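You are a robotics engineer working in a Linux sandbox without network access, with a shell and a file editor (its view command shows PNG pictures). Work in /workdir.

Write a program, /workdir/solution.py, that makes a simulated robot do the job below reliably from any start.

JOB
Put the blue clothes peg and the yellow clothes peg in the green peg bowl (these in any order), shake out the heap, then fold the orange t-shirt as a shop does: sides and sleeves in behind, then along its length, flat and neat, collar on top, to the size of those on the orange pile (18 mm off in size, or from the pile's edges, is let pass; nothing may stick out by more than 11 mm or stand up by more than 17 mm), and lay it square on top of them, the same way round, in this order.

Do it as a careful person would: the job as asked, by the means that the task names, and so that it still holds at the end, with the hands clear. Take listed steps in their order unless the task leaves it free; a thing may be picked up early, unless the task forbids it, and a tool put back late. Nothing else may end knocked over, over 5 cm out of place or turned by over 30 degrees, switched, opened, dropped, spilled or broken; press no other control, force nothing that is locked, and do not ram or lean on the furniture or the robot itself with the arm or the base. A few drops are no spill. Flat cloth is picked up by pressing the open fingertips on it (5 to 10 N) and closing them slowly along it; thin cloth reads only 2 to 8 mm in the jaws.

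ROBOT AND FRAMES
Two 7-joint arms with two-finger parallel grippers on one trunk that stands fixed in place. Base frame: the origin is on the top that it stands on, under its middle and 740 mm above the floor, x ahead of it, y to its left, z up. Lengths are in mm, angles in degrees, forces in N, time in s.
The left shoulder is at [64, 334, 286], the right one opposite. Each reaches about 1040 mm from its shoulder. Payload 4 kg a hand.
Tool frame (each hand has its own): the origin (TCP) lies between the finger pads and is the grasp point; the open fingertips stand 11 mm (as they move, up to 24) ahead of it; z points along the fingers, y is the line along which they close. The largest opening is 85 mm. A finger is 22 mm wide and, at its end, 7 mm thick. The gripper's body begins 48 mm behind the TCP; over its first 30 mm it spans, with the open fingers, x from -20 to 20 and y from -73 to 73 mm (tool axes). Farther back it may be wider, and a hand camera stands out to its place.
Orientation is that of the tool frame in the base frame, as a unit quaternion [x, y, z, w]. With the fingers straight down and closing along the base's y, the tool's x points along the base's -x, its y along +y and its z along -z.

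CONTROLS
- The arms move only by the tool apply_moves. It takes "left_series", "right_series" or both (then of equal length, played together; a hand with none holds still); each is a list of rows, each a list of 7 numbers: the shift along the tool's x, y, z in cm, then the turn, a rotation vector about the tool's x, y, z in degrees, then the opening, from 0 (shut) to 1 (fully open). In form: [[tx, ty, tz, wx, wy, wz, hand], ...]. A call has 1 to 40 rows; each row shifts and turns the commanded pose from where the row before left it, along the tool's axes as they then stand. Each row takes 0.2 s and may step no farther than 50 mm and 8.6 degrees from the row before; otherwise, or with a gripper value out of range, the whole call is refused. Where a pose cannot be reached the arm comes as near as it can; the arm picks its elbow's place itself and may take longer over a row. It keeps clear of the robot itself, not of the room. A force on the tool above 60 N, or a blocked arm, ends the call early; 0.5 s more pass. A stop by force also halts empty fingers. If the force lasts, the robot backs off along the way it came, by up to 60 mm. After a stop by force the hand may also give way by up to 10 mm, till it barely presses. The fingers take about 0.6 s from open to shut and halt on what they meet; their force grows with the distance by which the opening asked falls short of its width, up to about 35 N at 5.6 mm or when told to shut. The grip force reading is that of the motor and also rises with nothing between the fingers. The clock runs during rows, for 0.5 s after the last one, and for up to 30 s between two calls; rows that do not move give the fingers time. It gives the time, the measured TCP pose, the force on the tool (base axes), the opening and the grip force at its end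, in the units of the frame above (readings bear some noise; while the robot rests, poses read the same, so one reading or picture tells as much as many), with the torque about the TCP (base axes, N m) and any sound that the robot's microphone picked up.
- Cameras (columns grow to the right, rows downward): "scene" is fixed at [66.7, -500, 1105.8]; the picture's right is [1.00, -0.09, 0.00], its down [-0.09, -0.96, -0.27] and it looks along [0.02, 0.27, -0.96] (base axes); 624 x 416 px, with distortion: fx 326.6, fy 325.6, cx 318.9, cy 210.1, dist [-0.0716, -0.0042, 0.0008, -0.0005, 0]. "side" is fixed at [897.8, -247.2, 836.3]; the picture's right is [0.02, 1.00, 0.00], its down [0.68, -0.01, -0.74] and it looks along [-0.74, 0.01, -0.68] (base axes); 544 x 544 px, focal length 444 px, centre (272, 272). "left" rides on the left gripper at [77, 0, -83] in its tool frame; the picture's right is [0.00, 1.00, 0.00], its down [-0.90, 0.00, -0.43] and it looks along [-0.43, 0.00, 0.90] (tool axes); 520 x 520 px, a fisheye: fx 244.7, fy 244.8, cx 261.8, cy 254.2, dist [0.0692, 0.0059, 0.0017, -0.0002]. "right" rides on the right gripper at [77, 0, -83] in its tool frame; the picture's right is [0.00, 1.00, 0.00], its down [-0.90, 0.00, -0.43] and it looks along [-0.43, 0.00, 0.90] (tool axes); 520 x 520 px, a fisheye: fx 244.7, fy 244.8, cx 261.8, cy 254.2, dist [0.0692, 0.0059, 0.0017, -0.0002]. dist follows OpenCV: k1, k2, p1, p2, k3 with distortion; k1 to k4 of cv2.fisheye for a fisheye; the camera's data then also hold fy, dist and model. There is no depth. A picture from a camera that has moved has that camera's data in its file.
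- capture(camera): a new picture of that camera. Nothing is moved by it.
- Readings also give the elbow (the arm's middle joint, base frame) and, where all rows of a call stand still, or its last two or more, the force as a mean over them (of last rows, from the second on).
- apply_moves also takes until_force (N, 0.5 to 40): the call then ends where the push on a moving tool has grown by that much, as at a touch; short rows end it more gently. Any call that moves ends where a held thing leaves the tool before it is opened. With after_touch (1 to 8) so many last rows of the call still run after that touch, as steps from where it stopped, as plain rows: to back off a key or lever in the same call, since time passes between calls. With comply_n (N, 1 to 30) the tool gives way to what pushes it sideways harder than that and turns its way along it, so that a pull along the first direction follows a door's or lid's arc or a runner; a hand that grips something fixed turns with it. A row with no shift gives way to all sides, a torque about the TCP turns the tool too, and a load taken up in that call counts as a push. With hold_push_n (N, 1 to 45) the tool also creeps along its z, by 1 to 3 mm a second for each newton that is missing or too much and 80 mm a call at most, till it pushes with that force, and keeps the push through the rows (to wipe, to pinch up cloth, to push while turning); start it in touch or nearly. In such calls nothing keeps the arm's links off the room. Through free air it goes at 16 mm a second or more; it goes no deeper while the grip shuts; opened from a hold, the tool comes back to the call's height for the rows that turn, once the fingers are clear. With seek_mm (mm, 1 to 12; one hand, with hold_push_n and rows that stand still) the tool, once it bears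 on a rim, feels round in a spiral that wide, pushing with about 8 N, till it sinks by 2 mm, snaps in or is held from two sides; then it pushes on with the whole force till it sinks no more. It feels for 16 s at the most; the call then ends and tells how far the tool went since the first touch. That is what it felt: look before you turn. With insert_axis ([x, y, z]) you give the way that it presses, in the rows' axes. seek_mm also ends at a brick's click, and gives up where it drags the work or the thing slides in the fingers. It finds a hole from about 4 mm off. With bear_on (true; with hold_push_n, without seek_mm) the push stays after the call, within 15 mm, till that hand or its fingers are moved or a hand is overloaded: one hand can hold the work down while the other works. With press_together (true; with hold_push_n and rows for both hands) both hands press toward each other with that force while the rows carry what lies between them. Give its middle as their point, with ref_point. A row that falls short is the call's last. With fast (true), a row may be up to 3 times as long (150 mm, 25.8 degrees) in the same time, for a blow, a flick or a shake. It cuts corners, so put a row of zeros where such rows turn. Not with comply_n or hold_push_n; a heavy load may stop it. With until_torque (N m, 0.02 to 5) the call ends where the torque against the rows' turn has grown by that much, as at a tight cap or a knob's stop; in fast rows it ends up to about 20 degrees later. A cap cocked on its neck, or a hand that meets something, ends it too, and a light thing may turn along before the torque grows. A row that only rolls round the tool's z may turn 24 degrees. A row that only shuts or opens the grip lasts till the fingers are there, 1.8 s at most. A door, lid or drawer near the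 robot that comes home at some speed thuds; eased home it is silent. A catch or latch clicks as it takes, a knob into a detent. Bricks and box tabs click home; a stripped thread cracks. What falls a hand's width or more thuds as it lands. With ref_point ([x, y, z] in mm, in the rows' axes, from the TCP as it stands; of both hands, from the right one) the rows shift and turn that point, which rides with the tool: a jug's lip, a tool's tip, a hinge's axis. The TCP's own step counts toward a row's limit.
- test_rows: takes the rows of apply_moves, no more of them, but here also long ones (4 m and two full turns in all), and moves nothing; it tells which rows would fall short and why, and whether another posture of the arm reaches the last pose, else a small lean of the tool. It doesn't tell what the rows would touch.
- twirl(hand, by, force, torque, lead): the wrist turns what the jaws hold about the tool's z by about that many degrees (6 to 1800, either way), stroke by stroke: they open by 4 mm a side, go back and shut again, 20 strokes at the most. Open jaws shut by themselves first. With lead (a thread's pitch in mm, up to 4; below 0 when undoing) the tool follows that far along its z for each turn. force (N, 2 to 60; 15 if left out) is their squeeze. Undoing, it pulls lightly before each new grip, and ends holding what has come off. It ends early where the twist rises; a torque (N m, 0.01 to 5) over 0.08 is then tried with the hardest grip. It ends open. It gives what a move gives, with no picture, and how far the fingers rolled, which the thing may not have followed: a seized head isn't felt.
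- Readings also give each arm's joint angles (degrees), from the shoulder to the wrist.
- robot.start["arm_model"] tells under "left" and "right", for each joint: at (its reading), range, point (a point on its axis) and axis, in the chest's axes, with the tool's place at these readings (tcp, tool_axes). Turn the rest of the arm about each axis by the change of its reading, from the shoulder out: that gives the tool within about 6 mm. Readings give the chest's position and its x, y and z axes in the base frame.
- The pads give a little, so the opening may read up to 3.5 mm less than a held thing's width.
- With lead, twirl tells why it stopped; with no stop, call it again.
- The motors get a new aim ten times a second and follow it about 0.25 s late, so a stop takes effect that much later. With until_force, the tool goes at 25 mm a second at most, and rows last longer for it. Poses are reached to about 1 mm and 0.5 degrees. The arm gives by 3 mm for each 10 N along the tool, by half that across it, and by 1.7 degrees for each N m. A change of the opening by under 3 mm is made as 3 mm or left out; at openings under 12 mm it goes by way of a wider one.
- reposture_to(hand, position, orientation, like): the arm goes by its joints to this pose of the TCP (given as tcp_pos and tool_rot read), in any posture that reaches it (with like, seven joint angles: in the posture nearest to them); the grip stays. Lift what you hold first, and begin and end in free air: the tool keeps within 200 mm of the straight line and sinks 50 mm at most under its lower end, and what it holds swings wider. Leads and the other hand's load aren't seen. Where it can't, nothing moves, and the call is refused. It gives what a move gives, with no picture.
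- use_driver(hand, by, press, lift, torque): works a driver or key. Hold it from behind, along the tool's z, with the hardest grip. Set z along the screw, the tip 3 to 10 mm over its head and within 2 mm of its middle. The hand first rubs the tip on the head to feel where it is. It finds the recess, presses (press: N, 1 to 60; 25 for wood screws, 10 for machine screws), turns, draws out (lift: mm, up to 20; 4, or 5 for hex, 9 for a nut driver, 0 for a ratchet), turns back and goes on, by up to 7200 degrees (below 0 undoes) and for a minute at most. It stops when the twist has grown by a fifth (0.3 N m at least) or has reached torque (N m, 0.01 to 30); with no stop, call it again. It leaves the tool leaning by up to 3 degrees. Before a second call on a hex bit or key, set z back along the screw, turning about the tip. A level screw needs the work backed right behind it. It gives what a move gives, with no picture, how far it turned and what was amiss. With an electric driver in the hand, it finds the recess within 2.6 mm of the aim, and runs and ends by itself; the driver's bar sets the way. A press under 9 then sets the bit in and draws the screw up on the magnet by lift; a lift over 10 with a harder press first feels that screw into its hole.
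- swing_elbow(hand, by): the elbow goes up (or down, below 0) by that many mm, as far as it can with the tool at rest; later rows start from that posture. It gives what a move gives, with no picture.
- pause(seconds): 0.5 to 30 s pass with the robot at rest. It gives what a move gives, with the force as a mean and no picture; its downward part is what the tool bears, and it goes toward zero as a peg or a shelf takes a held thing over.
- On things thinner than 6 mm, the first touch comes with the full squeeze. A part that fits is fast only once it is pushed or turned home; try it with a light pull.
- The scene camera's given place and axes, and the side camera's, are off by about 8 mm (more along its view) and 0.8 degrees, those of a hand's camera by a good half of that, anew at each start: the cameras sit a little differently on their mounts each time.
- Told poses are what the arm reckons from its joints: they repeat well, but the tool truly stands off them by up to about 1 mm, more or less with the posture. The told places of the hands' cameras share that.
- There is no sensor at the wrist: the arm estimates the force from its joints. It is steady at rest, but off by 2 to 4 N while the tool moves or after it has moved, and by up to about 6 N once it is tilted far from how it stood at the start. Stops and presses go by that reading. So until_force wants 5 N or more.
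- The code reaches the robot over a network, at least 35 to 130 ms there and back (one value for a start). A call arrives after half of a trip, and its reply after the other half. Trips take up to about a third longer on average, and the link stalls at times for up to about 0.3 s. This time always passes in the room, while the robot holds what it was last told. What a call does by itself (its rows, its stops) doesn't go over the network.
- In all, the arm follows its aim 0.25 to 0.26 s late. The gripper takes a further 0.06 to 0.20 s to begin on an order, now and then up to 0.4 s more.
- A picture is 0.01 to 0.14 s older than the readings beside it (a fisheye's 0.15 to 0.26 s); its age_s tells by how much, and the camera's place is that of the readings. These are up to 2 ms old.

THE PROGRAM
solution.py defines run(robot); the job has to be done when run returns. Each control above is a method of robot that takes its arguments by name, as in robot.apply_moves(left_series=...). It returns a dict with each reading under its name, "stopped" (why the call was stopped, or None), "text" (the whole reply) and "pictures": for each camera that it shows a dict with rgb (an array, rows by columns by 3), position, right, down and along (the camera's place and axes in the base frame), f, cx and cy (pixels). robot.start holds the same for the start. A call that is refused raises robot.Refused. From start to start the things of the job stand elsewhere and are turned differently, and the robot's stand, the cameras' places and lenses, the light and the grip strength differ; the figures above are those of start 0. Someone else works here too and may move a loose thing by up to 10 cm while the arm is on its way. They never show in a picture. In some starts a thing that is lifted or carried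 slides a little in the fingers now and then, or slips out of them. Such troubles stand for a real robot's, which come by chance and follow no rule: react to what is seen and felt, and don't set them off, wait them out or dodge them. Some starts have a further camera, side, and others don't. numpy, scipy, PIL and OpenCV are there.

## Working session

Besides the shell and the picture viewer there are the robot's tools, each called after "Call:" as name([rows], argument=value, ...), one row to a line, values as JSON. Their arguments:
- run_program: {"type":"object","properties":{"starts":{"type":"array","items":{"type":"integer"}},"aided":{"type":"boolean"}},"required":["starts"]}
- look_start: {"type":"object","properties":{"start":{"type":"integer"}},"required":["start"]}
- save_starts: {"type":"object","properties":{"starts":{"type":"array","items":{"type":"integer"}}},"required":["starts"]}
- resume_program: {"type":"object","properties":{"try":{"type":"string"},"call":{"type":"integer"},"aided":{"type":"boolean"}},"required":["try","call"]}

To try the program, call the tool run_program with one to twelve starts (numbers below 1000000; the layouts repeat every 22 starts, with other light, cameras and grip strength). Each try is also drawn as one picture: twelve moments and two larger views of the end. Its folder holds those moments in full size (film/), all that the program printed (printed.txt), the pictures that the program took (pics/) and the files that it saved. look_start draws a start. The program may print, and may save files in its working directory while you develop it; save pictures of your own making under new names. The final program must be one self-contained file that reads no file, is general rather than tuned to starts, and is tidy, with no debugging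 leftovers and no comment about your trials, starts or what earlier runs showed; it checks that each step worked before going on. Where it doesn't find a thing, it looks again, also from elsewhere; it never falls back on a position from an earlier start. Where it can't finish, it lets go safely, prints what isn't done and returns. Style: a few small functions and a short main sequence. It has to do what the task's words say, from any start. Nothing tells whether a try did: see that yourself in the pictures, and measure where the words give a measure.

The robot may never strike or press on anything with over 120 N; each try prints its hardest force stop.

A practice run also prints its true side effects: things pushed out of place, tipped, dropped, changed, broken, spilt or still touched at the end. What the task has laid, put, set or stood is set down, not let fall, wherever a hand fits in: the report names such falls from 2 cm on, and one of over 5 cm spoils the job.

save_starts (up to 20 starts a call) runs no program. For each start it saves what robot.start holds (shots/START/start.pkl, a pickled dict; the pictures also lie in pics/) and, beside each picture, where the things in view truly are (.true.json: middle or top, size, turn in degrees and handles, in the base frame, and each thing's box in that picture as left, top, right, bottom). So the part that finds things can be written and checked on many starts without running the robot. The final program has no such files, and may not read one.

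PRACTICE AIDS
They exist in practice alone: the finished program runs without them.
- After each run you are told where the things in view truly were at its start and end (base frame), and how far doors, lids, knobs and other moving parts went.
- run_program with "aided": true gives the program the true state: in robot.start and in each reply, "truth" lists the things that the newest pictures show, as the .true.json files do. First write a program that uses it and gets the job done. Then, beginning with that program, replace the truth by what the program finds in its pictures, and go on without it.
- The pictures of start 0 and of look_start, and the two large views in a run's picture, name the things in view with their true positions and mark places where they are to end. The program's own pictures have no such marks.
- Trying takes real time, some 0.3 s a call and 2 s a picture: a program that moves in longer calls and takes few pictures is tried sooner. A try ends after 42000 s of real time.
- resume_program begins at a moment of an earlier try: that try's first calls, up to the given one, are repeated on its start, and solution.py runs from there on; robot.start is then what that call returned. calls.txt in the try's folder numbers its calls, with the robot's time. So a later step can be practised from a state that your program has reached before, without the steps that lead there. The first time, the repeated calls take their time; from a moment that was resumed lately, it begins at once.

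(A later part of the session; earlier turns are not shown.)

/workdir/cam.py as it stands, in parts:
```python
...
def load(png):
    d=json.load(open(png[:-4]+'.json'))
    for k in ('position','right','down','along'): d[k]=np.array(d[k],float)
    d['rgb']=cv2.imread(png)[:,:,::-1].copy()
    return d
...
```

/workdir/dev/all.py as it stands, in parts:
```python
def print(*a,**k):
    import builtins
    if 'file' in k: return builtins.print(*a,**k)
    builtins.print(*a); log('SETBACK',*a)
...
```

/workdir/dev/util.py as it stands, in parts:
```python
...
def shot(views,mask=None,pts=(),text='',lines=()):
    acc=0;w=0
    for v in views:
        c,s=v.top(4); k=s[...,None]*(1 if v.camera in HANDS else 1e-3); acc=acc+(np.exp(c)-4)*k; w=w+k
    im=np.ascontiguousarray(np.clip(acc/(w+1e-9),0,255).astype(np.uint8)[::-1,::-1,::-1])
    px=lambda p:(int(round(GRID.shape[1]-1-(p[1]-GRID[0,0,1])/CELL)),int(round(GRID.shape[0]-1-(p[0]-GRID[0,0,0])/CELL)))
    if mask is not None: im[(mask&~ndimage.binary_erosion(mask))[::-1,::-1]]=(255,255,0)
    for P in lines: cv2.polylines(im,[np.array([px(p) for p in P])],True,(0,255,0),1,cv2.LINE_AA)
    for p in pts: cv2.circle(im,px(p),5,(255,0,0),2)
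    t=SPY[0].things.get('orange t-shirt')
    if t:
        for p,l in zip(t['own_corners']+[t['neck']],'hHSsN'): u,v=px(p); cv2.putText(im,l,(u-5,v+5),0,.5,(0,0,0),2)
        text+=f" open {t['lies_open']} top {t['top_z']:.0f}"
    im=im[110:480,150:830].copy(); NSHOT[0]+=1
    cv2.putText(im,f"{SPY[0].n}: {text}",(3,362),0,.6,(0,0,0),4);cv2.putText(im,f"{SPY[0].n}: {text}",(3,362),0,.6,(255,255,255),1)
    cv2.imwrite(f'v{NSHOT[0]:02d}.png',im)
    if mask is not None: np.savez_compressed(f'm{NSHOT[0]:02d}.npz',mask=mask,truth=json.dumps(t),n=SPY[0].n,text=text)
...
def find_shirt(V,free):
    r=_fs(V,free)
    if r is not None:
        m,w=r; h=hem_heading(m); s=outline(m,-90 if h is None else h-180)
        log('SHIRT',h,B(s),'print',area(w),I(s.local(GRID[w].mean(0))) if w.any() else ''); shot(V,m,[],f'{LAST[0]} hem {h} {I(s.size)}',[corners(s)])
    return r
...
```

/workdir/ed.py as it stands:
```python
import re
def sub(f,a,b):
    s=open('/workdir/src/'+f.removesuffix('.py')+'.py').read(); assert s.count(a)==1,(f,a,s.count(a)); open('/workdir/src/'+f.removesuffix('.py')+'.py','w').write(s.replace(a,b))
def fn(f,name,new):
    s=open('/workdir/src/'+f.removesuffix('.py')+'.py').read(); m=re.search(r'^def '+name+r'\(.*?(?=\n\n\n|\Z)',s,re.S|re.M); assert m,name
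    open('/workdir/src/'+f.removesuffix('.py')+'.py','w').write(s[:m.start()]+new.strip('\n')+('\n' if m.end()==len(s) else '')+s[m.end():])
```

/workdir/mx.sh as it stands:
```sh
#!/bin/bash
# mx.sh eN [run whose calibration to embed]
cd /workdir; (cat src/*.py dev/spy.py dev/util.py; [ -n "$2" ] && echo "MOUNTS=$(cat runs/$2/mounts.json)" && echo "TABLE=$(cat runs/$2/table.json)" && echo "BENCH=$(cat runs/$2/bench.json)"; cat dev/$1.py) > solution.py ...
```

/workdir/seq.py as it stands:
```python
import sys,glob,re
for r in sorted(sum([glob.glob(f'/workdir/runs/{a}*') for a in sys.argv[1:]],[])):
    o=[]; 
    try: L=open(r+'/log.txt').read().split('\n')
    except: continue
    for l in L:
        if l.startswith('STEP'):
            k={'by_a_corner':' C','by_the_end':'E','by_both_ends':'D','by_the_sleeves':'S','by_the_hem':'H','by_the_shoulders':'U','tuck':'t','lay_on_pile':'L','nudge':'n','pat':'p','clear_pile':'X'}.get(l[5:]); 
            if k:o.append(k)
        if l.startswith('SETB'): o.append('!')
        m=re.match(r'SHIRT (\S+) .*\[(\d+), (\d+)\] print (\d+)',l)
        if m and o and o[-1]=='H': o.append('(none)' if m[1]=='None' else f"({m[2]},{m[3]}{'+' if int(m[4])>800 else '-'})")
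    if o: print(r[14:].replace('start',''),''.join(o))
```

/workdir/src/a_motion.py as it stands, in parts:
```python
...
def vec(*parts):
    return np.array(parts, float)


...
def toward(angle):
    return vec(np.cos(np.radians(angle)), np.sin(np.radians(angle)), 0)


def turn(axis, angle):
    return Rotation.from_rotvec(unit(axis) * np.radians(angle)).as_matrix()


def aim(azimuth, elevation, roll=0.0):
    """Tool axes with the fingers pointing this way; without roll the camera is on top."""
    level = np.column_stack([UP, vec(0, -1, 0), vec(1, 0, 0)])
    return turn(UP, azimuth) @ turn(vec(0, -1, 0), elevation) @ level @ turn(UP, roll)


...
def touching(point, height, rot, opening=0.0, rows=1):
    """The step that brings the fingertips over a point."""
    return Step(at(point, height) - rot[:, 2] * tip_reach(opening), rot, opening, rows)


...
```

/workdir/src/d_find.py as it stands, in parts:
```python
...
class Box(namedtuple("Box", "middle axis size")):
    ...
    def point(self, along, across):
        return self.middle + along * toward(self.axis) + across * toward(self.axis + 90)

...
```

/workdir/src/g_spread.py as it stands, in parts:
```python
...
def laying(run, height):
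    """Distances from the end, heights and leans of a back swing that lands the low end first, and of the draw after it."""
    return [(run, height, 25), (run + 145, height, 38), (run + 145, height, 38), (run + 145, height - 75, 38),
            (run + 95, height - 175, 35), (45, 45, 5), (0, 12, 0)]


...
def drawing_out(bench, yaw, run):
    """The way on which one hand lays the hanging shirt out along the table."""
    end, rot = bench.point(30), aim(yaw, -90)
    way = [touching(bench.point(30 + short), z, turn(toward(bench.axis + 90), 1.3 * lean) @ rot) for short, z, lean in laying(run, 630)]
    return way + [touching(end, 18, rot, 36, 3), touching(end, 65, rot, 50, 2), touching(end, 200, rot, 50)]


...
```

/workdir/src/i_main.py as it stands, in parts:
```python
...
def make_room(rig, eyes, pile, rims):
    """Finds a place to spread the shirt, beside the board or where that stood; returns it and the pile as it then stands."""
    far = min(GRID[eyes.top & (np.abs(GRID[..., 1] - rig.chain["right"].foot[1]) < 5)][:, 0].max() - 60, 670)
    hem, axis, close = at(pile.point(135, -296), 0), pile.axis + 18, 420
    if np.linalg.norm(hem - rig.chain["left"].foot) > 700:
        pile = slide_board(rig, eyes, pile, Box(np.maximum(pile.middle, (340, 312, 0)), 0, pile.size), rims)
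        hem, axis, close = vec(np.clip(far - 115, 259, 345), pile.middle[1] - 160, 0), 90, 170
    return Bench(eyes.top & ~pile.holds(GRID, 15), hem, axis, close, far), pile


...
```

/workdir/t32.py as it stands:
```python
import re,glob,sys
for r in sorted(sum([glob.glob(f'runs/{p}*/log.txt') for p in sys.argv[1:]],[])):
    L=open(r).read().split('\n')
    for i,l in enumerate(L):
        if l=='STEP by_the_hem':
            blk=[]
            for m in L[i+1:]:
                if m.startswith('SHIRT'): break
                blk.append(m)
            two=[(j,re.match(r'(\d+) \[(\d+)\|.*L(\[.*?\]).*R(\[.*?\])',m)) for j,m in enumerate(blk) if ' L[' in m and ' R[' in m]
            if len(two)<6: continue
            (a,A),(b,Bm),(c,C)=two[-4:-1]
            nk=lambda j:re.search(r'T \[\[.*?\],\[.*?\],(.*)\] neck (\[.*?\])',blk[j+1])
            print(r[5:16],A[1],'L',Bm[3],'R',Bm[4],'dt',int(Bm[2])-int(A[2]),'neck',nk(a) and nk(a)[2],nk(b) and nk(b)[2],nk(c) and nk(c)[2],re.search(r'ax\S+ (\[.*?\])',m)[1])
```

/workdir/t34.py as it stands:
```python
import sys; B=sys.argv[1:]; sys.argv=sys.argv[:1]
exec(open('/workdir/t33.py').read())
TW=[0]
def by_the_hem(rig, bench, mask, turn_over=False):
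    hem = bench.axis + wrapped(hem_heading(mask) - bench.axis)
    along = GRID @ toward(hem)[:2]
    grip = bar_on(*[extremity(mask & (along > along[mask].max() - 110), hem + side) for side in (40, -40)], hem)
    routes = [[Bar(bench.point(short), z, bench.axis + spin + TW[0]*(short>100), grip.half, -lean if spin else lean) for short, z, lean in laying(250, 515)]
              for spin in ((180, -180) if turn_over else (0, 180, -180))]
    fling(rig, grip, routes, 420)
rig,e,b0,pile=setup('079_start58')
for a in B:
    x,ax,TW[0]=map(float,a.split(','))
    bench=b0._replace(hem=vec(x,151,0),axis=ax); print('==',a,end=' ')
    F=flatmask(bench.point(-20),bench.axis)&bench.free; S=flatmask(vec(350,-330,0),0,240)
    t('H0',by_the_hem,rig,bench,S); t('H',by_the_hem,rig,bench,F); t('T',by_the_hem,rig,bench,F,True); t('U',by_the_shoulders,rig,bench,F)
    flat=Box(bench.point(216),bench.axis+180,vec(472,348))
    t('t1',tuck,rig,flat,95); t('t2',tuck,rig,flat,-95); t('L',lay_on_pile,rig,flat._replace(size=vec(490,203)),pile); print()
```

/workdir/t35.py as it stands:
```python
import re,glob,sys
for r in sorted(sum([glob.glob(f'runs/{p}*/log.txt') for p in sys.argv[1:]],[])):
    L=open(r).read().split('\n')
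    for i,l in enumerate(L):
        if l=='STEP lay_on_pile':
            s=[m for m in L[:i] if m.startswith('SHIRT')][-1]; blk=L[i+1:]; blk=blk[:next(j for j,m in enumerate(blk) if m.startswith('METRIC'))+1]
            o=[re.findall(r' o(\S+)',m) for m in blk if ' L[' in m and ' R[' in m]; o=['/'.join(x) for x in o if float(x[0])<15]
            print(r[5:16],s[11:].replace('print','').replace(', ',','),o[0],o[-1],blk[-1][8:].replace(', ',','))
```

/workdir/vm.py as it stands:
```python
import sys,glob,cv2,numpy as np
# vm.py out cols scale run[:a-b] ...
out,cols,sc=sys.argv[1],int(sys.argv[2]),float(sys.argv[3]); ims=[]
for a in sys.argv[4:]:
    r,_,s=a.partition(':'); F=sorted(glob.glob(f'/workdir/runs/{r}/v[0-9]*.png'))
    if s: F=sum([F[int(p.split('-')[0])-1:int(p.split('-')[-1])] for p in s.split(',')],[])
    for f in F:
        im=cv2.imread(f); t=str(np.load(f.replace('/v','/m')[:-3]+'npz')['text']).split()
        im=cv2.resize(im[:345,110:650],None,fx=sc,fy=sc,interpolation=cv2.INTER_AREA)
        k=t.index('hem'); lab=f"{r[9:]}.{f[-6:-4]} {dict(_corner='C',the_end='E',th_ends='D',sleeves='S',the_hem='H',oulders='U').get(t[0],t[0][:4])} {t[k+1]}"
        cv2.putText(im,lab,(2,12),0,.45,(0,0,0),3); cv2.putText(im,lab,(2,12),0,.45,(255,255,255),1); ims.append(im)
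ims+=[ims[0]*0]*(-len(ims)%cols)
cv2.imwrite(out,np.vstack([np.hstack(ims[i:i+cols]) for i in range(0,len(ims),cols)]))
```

```bash
cd /workdir && sed -i 's/at(pile.point(135, -296), 0), pile.axis + 18, 420/at(pile.point(135, -296), 0), pile.axis + 20, 420/' src/i_main.py && sed -i 's/im=im\[110:480,150:830\].copy()/k=10 if SPY[0].things["folded orange t-shirt"]["yaw"]>115 else 110; im=im[k:k+370,150:830].copy()/' dev/util.py && (./py t30.py 079_start59:C1,S8,S15,S22,S33,C28,S4,S37,H25,H38,D3,D14 079_start58:C1,E2,E3,C6,E7,C11,C16,C19,U82,U26,C29 > /tmp/o1 & ./py t30.py 079_start44:C1,E2,E3,D4,S5,H6,T7,U8,C9,C19 079_start38:C1,D2,H3,U4 079_start27:C1,D2,S3,H4 > /tmp/o2; wait; cat /tmp/o1 /tmp/o2); python3 - <<'E'
import json,glob,numpy as np
for n in range(22):
    T={}
    for f in glob.glob(f'/workdir/shots/{n}/pics/*.true.json'):
        d=json.load(open(f)); d=d if isinstance(d,list) else d.get('things',d.get('truth'))
        for t in d: T[t['name']]=t
    p=T['folded orange t-shirt']; a=np.radians(p['yaw']-90); h=np.array(p['centre'][:2])+135*np.array([np.cos(a),np.sin(a)])-296*np.array([-np.sin(a),np.cos(a)])
    print(n,p['centre'][:2],p['yaw'],round(np.linalg.norm(h-(60,330))),end=' | ')
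E
```

```text
== 079_start59 C1 1.00; S8 0.96*; S15 0.38*; S22 0.65*; S33 0.70*; C28 0.31; S4 1.00; S37 1.00; H25 0.66; H38 0.68; D3 1.00; D14 1.00; 
== 079_start58 (swing)C1 -0.10; E2 -0.12*; (swing)E3 -0.10; C6 -0.12*; E7 -0.12*; C11 -0.12*; C16 -0.12*; C19 -0.12*; U82 0.22; U26 -0.01*; (swing)C29 -0.10; 
== 079_start44 C1 0.48; E2 0.99; E3 0.65; D4 0.06; S5 0.55; H6 0.37; T7 0.44; U8 0.49; C9 0.54; C19 0.56; 
== 079_start38 C1 0.45; D2 0.52; H3 0.62; U4 0.71; 
== 079_start27 C1 0.72; D2 0.71; S3 0.74; H4 0.46; 
0 [302.0, -153.0] 92.0 866 | 1 [291.0, -92.0] 97.0 806 | 2 [340.0, -182.0] 93.0 909 | 3 [340.0, -192.0] 86.0 916 | 4 [335.0, -98.0] 89.0 832 | 5 [291.0, -248.0] 87.0 948 | 6 [357.0, -157.0] 86.0 892 | 7 [280.0, -89.0] 89.0 798 | 8 [308.0, -143.0] 94.0 859 | 9 [346.0, -97.0] 96.0 839 | 10 [354.0, -201.0] 91.0 932 | 11 [286.0, -251.0] 88.0 949 | 12 [366.0, -99.0] 99.0 852 | 13 [359.0, -123.0] 95.0 868 | 14 [232.0, -131.0] 91.0 817 | 15 [313.0, 90.0] 135.0 661 | 16 [288.0, -95.0] 88.0 807 | 17 [373.0, -89.0] 93.0 846 | 18 [375.0, -151.0] 91.0 898 | 19 [331.0, -195.0] 94.0 916 | 20 [317.0, -232.0] 88.0 943 | 21 [333.0, -106.0] 88.0 837 | 
```

```bash
cd /workdir && cat > /tmp/e.py <<'E'
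import sys; sys.path.insert(0,'/workdir')
from ed import *
fn('g_spread','drawing_out','''def drawing_out(bench, yaw, run):
    """The way on which one hand lays the hanging shirt out along the table, well ahead of the shoulders."""
    line = bench._replace(hem=vec(max(bench.hem[0], 318), bench.hem[1], 0))
    end, rot = line.point(30), aim(yaw, -90)
    way = [touching(line.point(30 + short), z, turn(toward(line.axis + 90), 1.3 * lean) @ rot) for short, z, lean in laying(run, 630)]
    return way + [touching(end, 18, rot, 36, 3), touching(end, 65, rot, 50, 2), touching(end, 200, rot, 50)]
''')
E
python3 /tmp/e.py; (./py t30.py 079_start58:C1,E2,E3,C6,E7,C11,C16,C19,C29 > /tmp/o1 & ./py t34.py 259,90,0 > /tmp/o2; wait; cat /tmp/o1 /tmp/o2); sed -i "s/s=outline(m,-90 if h is None else h-180)/s=outline(m,-90 if h is None else h-180,0 if h is None else 346)/" dev/util.py; grep -n "^PATIENCE" dev/all.py || echo "PATIENCE=1600" >> dev/all.py; ./mx.sh all
```

```text
== 079_start58 C1 0.42; E2 0.64; E3 0.36; C6 0.13; E7 -0.10; C11 -0.10; C16 -0.03; C19 -0.10; C29 0.73; 
== 259,90,0 H0 0.39i; H 0.55i; T 0.55i; U 0.24*; t1 0.99; t2 0.12; L 0.14; 
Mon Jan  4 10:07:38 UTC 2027
```

```bash
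cd /workdir && V=0.2 ./py t30.py 079_start58:C6,E7,C11,C16,C19,E8,E12,E13,C34,C49
```

```text
== 079_start58    right room 0.13 at leg 3.25 miss 0 alone 0.13 q[5, 34, -42, 143, 9, 26, -66] p[129, -173, 70] z[-39, 5, -92]
C6 0.13;    right room -0.10 at leg 3.12 miss 5 alone -0.10 q[42, 34, 8, 145, 35, 25, -159] p[226, -325, 45] z[-8, -44, -89]
E7 -0.10;    right room -0.10 at leg 3.12 miss 3 alone -0.10 q[12, 39, -34, 145, 8, 20, -56] p[110, -184, 45] z[-44, 1, -90]
C11 -0.10;    right room -0.03 at leg 5.00 miss 0 alone -0.03 q[18, -10, -25, 69, 49, 116, -28] p[307, -344, 647] z[44, -59, -68]
C16 -0.03;    right room -0.10 at leg 3.12 miss 2 alone -0.10 q[4, 37, -24, 145, -11, 21, -35] p[145, -200, 45] z[-43, 13, -89]
C19 -0.10; E8 0.43; E12 0.43; E13 0.50;    right room -0.56 at leg 3.12 miss 11 alone -0.10 q[-30, 34, 5, 145, 25, 26, -169] p[117, -453, 45] z[-45, 3, -89]
   right room -0.56 at leg 3.12 miss 11 alone -0.10 q[-30, 34, 5, 145, 25, 26, -169] p[117, -453, 45] z[-45, 3, -89]
   right room -0.84 at leg 3.12 miss 17 alone -0.10 q[-18, 35, 22, 145, 7, 23, -147] p[117, -453, 45] z[-45, 3, -89]
C34 FAIL -0.84;    right room -0.00 at leg 3.12 miss 0 alone -0.00 q[-30, 34, 11, 144, 23, 26, -162] p[114, -475, 45] z[-45, 2, -89]
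C49 -0.00; 
```

Call:
run_program(starts=[80,81,102,103,124,125], aided=true)

```text
start 80: the program ran to its end; ended at 1085 s after 571 calls; force stops 0; side effects: class tee is still touched; picture: runs/082_start80/film.png
truly, at the start (base frame, mm): blue clothes peg middle [244.0, 76.0, 20.0], turned -144.0 degrees; green peg bowl middle [142.0, 63.0, 32.0], turned 93.0 degrees; yellow clothes peg middle [322.0, 72.0, 20.0], turned 105.0 degrees; orange t-shirt middle [35.0, -627.0, 35.0], its own corners (two of the hem, then the upper outer ends) [[114.0, -616.0, 2.0], [44.0, -650.0, 1.0], [-2.0, -533.0, 1.0], [109.0, -686.0, 3.0]], the middle of its top edge [-67.0, -596.0, 2.0], 18% lying open; folded orange t-shirt middle [237.0, -124.0, 43.0], turned 94.0 degrees; folded orange t-shirt middle [232.0, -131.0, 22.0], turned 91.0 degrees; shirt board middle [228.0, -58.0, 6.0], turned 93.0 degrees
truly, at the end (base frame, mm): blue clothes peg middle [143.0, 62.0, 28.0], turned -87.0 degrees; green peg bowl middle [155.0, 62.0, 32.0], turned 91.0 degrees; yellow clothes peg middle [165.0, 63.0, 27.0], turned 94.0 degrees; orange t-shirt middle [225.0, -277.0, 16.0], its own corners (two of the hem, then the upper outer ends) [[384.0, -244.0, 3.0], [101.0, -199.0, 8.0], [72.0, -240.0, 1.0], [437.0, -263.0, -70.0]], the middle of its top edge [234.0, -371.0, 2.0], 26% lying open; folded orange t-shirt middle [254.0, -124.0, 43.0], turned 94.0 degrees; folded orange t-shirt middle [249.0, -130.0, 22.0], turned 92.0 degrees; shirt board middle [245.0, -57.0, 6.0], turned 93.0 degrees
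Taking the shirt anew: a move fell short
Not done: the shirt is not folded neatly on the pile (the shirt is not in sight).

start 81: the program ran to its end; ended at 1293 s after 693 calls; force stops 0; side effects: none; picture: runs/082_start81/film.png
truly, at the start (base frame, mm): blue clothes peg middle [198.0, 256.0, 20.0], turned 124.0 degrees; green peg bowl middle [115.0, 170.0, 32.0], turned 136.0 degrees; yellow clothes peg middle [240.0, 300.0, 20.0], turned 148.0 degrees; orange t-shirt middle [589.0, -372.0, 35.0], its own corners (two of the hem, then the upper outer ends) [[633.0, -306.0, 2.0], [611.0, -382.0, 2.0], [494.0, -336.0, 1.0], [681.0, -357.0, 3.0]], the middle of its top edge [497.0, -427.0, 2.0], 18% lying open; folded orange t-shirt middle [313.0, 98.0, 43.0], turned 137.0 degrees; folded orange t-shirt middle [313.0, 90.0, 22.0], turned 135.0 degrees; shirt board middle [261.0, 141.0, 6.0], turned 136.0 degrees
truly, at the end (base frame, mm): blue clothes peg middle [123.0, 169.0, 26.0], turned -117.0 degrees; green peg bowl middle [115.0, 170.0, 32.0], turned 136.0 degrees; yellow clothes peg middle [128.0, 170.0, 41.0], turned -90.0 degrees; orange t-shirt middle [529.0, -211.0, 7.0], its own corners (two of the hem, then the upper outer ends) [[652.0, -19.0, 7.0], [588.0, 33.0, 9.0], [535.0, -344.0, 7.0], [437.0, -313.0, 1.0]], the middle of its top edge [422.0, -403.0, 2.0], 54% lying open; folded orange t-shirt middle [313.0, 98.0, 43.0], turned 137.0 degrees; folded orange t-shirt middle [313.0, 90.0, 22.0], turned 135.0 degrees; shirt board middle [261.0, 141.0, 6.0], turned 136.0 degrees
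truly, parts that move: light switch rocker turns from -7 (shut) to 7 (open) degrees: 7 at the start, 7 to 7 on the way, 7 at the end
Folding anew: the sides have not folded in evenly
Taking the shirt anew: stopped in row 9 (right hand): the arm was blocked (upper arm on something outside); the commanded pose is now the measured one
Not done: the shirt is not folded neatly on the pile (a move fell short).

start 102: the program ran to its end; ended at 280 s after 157 calls; force stops 0; side effects: class tee on the floor; picture: runs/082_start102/film.png
truly, at the start (base frame, mm): blue clothes peg middle [244.0, 76.0, 20.0], turned -144.0 degrees; green peg bowl middle [142.0, 63.0, 32.0], turned 93.0 degrees; yellow clothes peg middle [322.0, 72.0, 20.0], turned 105.0 degrees; orange t-shirt middle [35.0, -627.0, 35.0], its own corners (two of the hem, then the upper outer ends) [[114.0, -616.0, 2.0], [44.0, -650.0, 1.0], [-2.0, -533.0, 1.0], [109.0, -686.0, 3.0]], the middle of its top edge [-67.0, -596.0, 2.0], 18% lying open; folded orange t-shirt middle [237.0, -124.0, 43.0], turned 94.0 degrees; folded orange t-shirt middle [232.0, -131.0, 22.0], turned 91.0 degrees; shirt board middle [228.0, -58.0, 6.0], turned 93.0 degrees
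truly, at the end (base frame, mm): blue clothes peg middle [138.0, 61.0, 28.0], turned -88.0 degrees; green peg bowl middle [152.0, 62.0, 32.0], turned 91.0 degrees; yellow clothes peg middle [163.0, 63.0, 27.0], turned 95.0 degrees; orange t-shirt middle [383.0, 114.0, -710.0], its own corners (two of the hem, then the upper outer ends) [[325.0, 77.0, -738.0], [420.0, 20.0, -730.0], [417.0, 52.0, -732.0], [394.0, 1.0, -739.0]], the middle of its top edge [404.0, 237.0, -738.0], 16% lying open; folded orange t-shirt middle [250.0, -125.0, 43.0], turned 94.0 degrees; folded orange t-shirt middle [245.0, -131.0, 22.0], turned 92.0 degrees; shirt board middle [241.0, -59.0, 6.0], turned 93.0 degrees
Not done: the shirt is not folded neatly on the pile (the shirt is not in sight).

start 103: the program ran to its end; ended at 1629 s after 836 calls; force stops 0; side effects: none; picture: runs/082_start103/film.png
truly, at the start (base frame, mm): blue clothes peg middle [198.0, 257.0, 20.0], turned 124.0 degrees; green peg bowl middle [115.0, 170.0, 32.0], turned 136.0 degrees; yellow clothes peg middle [240.0, 300.0, 20.0], turned 148.0 degrees; orange t-shirt middle [589.0, -372.0, 35.0], its own corners (two of the hem, then the upper outer ends) [[633.0, -306.0, 2.0], [611.0, -382.0, 2.0], [494.0, -336.0, 1.0], [681.0, -357.0, 3.0]], the middle of its top edge [497.0, -427.0, 2.0], 18% lying open; folded orange t-shirt middle [313.0, 98.0, 43.0], turned 137.0 degrees; folded orange t-shirt middle [313.0, 90.0, 22.0], turned 135.0 degrees; shirt board middle [261.0, 141.0, 6.0], turned 136.0 degrees
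truly, at the end (base frame, mm): blue clothes peg middle [107.0, 170.0, 26.0], turned -97.0 degrees; green peg bowl middle [114.0, 168.0, 32.0], turned 140.0 degrees; yellow clothes peg middle [125.0, 169.0, 27.0], turned -95.0 degrees; orange t-shirt middle [532.0, -215.0, 4.0], its own corners (two of the hem, then the upper outer ends) [[475.0, 79.0, 2.0], [776.0, -74.0, 4.0], [659.0, -400.0, 4.0], [311.0, -257.0, 1.0]], the middle of its top edge [447.0, -413.0, 7.0], 93% lying open; folded orange t-shirt middle [318.0, 119.0, 43.0], turned 132.0 degrees; folded orange t-shirt middle [313.0, 90.0, 22.0], turned 135.0 degrees; shirt board middle [261.0, 141.0, 6.0], turned 136.0 degrees
truly, parts that move: light switch rocker turns from -7 (shut) to 7 (open) degrees: 7 at the start, 7 to 7 on the way, 7 at the end
Folding anew: the front of the shirt lies askew or in a pleat
Folding anew: the front of the shirt lies askew or in a pleat
Taking the shirt anew: a place is out of reach
Not done: the shirt is not folded neatly on the pile (the shirt does not come to lie flat).

start 124: the program ran to its end; ended at 965 s after 499 calls; force stops 0; side effects: pile board was pushed out of place; picture: runs/082_start124/film.png
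truly, at the start (base frame, mm): blue clothes peg middle [244.0, 76.0, 20.0], turned -144.0 degrees; green peg bowl middle [142.0, 63.0, 32.0], turned 93.0 degrees; yellow clothes peg middle [322.0, 72.0, 20.0], turned 105.0 degrees; orange t-shirt middle [35.0, -627.0, 35.0], its own corners (two of the hem, then the upper outer ends) [[114.0, -616.0, 2.0], [44.0, -650.0, 1.0], [-2.0, -533.0, 1.0], [109.0, -686.0, 3.0]], the middle of its top edge [-67.0, -596.0, 2.0], 18% lying open; folded orange t-shirt middle [237.0, -125.0, 43.0], turned 94.0 degrees; folded orange t-shirt middle [232.0, -131.0, 22.0], turned 91.0 degrees; shirt board middle [228.0, -58.0, 6.0], turned 93.0 degrees
truly, at the end (base frame, mm): blue clothes peg middle [147.0, 225.0, 26.0], turned -112.0 degrees; green peg bowl middle [155.0, 223.0, 32.0], turned 104.0 degrees; yellow clothes peg middle [165.0, 207.0, 41.0], turned -113.0 degrees; orange t-shirt middle [252.0, -141.0, 4.0], its own corners (two of the hem, then the upper outer ends) [[93.0, -19.0, 7.0], [383.0, -68.0, 18.0], [414.0, -185.0, -122.0], [103.0, -210.0, 1.0]], the middle of its top edge [271.0, -292.0, 2.0], 44% lying open; shirt board middle [268.0, 114.0, 6.0], turned 91.0 degrees; folded orange t-shirt middle [275.0, 47.0, 43.0], turned 93.0 degrees; folded orange t-shirt middle [269.0, 40.0, 22.0], turned 90.0 degrees
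Taking the shirt anew: a move fell short
Taking the shirt anew: the shirt is not in the jaws
Not done: the shirt is not folded neatly on the pile (there is no room beside the board).

start 125: the program ran to its end; ended at 895 s after 478 calls; force stops 0; side effects: none; picture: runs/082_start125/film.png
truly, at the start (base frame, mm): blue clothes peg middle [198.0, 256.0, 20.0], turned 124.0 degrees; green peg bowl middle [115.0, 170.0, 32.0], turned 136.0 degrees; yellow clothes peg middle [240.0, 299.0, 20.0], turned 148.0 degrees; orange t-shirt middle [588.0, -373.0, 35.0], its own corners (two of the hem, then the upper outer ends) [[633.0, -307.0, 2.0], [610.0, -383.0, 2.0], [493.0, -337.0, 1.0], [681.0, -358.0, 3.0]], the middle of its top edge [496.0, -427.0, 2.0], 18% lying open; folded orange t-shirt middle [313.0, 98.0, 43.0], turned 137.0 degrees; folded orange t-shirt middle [313.0, 89.0, 22.0], turned 135.0 degrees; shirt board middle [260.0, 140.0, 6.0], turned 136.0 degrees
truly, at the end (base frame, mm): blue clothes peg middle [110.0, 171.0, 26.0], turned -106.0 degrees; green peg bowl middle [115.0, 170.0, 32.0], turned 136.0 degrees; yellow clothes peg middle [127.0, 168.0, 27.0], turned -106.0 degrees; orange t-shirt middle [446.0, -314.0, 30.0], its own corners (two of the hem, then the upper outer ends) [[519.0, -321.0, 5.0], [457.0, -304.0, 16.0], [534.0, -372.0, 1.0], [452.0, -255.0, 1.0]], the middle of its top edge [351.0, -350.0, 12.0], 17% lying open; light switch rocker middle [328.0, -733.0, 453.0], turned to 7.0 degrees (shut -7.0, open 7.0)
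truly, parts that move: light switch rocker turns from -7 (shut) to 7 (open) degrees: 7 at the start, 7 to 7 on the way, 7 at the end
Folding anew: a move fell short
Taking the shirt anew: a place is out of reach
Taking the shirt anew: stopped in row 14 (right hand): the arm was blocked (upper arm on something outside); the commanded pose is now the measured one
Not done: the shirt is not folded neatly on the pile (the right arm finds no way).
```

```bash
cd /workdir; python3 seq.py 082; python3 t32.py 082; python3 vm.py /tmp/a.png 7 .5 082_start102 082_start80 082_start124; python3 vm.py /tmp/b.png 8 .43 082_start81 082_start125; python3 t35.py 082_start103
```

```text
082_102  C!
082_103  CDSH(472,355+)ttLnn!X CEDS CDS CEDSH(469,350+)ttL!X CEDSH(470,354-)H! CEDSH(457,354-)UH(466,356-)!
082_124  CEDH(432,346-)UH(455,346-)U! CEED! CDS CDSH!
082_125  CDSH(442,352+)UH(458,353+)UH(463,353+)ttL!X CEDS CDSH(470,353-)H! C!!
082_80  CEDS CDSH(465,346-)H(447,346+)U! CEDSH(471,346-)H(445,347+)UH!
082_81  CEDS CDS CDS CDSH(464,349+)tt!X CDS CDS C! CDSH(464,349+)ttL!
082_start10 133 L [331,-244,361] R [633,-379,363] dt 2 neck [490,-263,67] [419,-424,2] [421,-407,2] [472, 355]
082_start10 471 L [331,-242,359] R [634,-379,360] dt 1 neck [471,-280,63] [425,-438,13] [428,-411,2] [469, 350]
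082_start10 657 L [336,-246,361] R [627,-377,362] dt 2 neck [522,-277,80] [452,-465,2] [452,-422,2] [470, 354]
082_start10 769 L [336,-245,361] R [628,-377,362] dt 2 neck [502,-286,77] [442,-426,2] [438,-406,4] [457, 354]
082_start10 815 L [332,-244,361] R [629,-377,362] dt 2 neck [520,-285,77] [452,-443,2] [447,-412,7] [466, 356]
082_start12 161 L [97,-181,360] R [419,-182,360] dt 2 neck [266,-150,129] [269,-248,2] [275,-237,2] [432, 346]
082_start12 204 L [97,-181,360] R [421,-183,360] dt 2 neck [299,-141,102] [312,-302,2] [300,-259,2] [455, 346]
082_start10 [527,-192,0] ax-110.4 [492,228]  5024.0 [87,-11] 7.1/8.0 7.6/8.4 fold [[108,-99],[107,104]] w 202 loose [[-118,-104],[-123,114]] w 218 hem [[-121,-50],[-127,95]] neck [-123,15] top 85.0
082_start10 [525,-199,0] ax-109.2 [492,222]  5196.0 [87,-12] 7.1/5.6 5.6/4.8 fold [[110,-92],[105,98]] w 190 loose [[-101,-127],[-108,125]] w 252 hem [[-101,-56],[-127,98]] neck [-126,10] top 93.0Traceback (most recent call last):
  File "/workdir/t32.py", line 14, in <module>
    print(r[5:16],A[1],'L',Bm[3],'R',Bm[4],'dt',int(Bm[2])-int(A[2]),'neck',nk(a) and nk(a)[2],nk(b) and nk(b)[2],nk(c) and nk(c)[2],re.search(r'ax\S+ (\[.*?\])',m)[1])
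                                                                                                                                     ~~~~~~~~~~~~~~~~~~~~~~~~~~~~~~~^^^
TypeError: 'NoneType' object is not subscriptable
```

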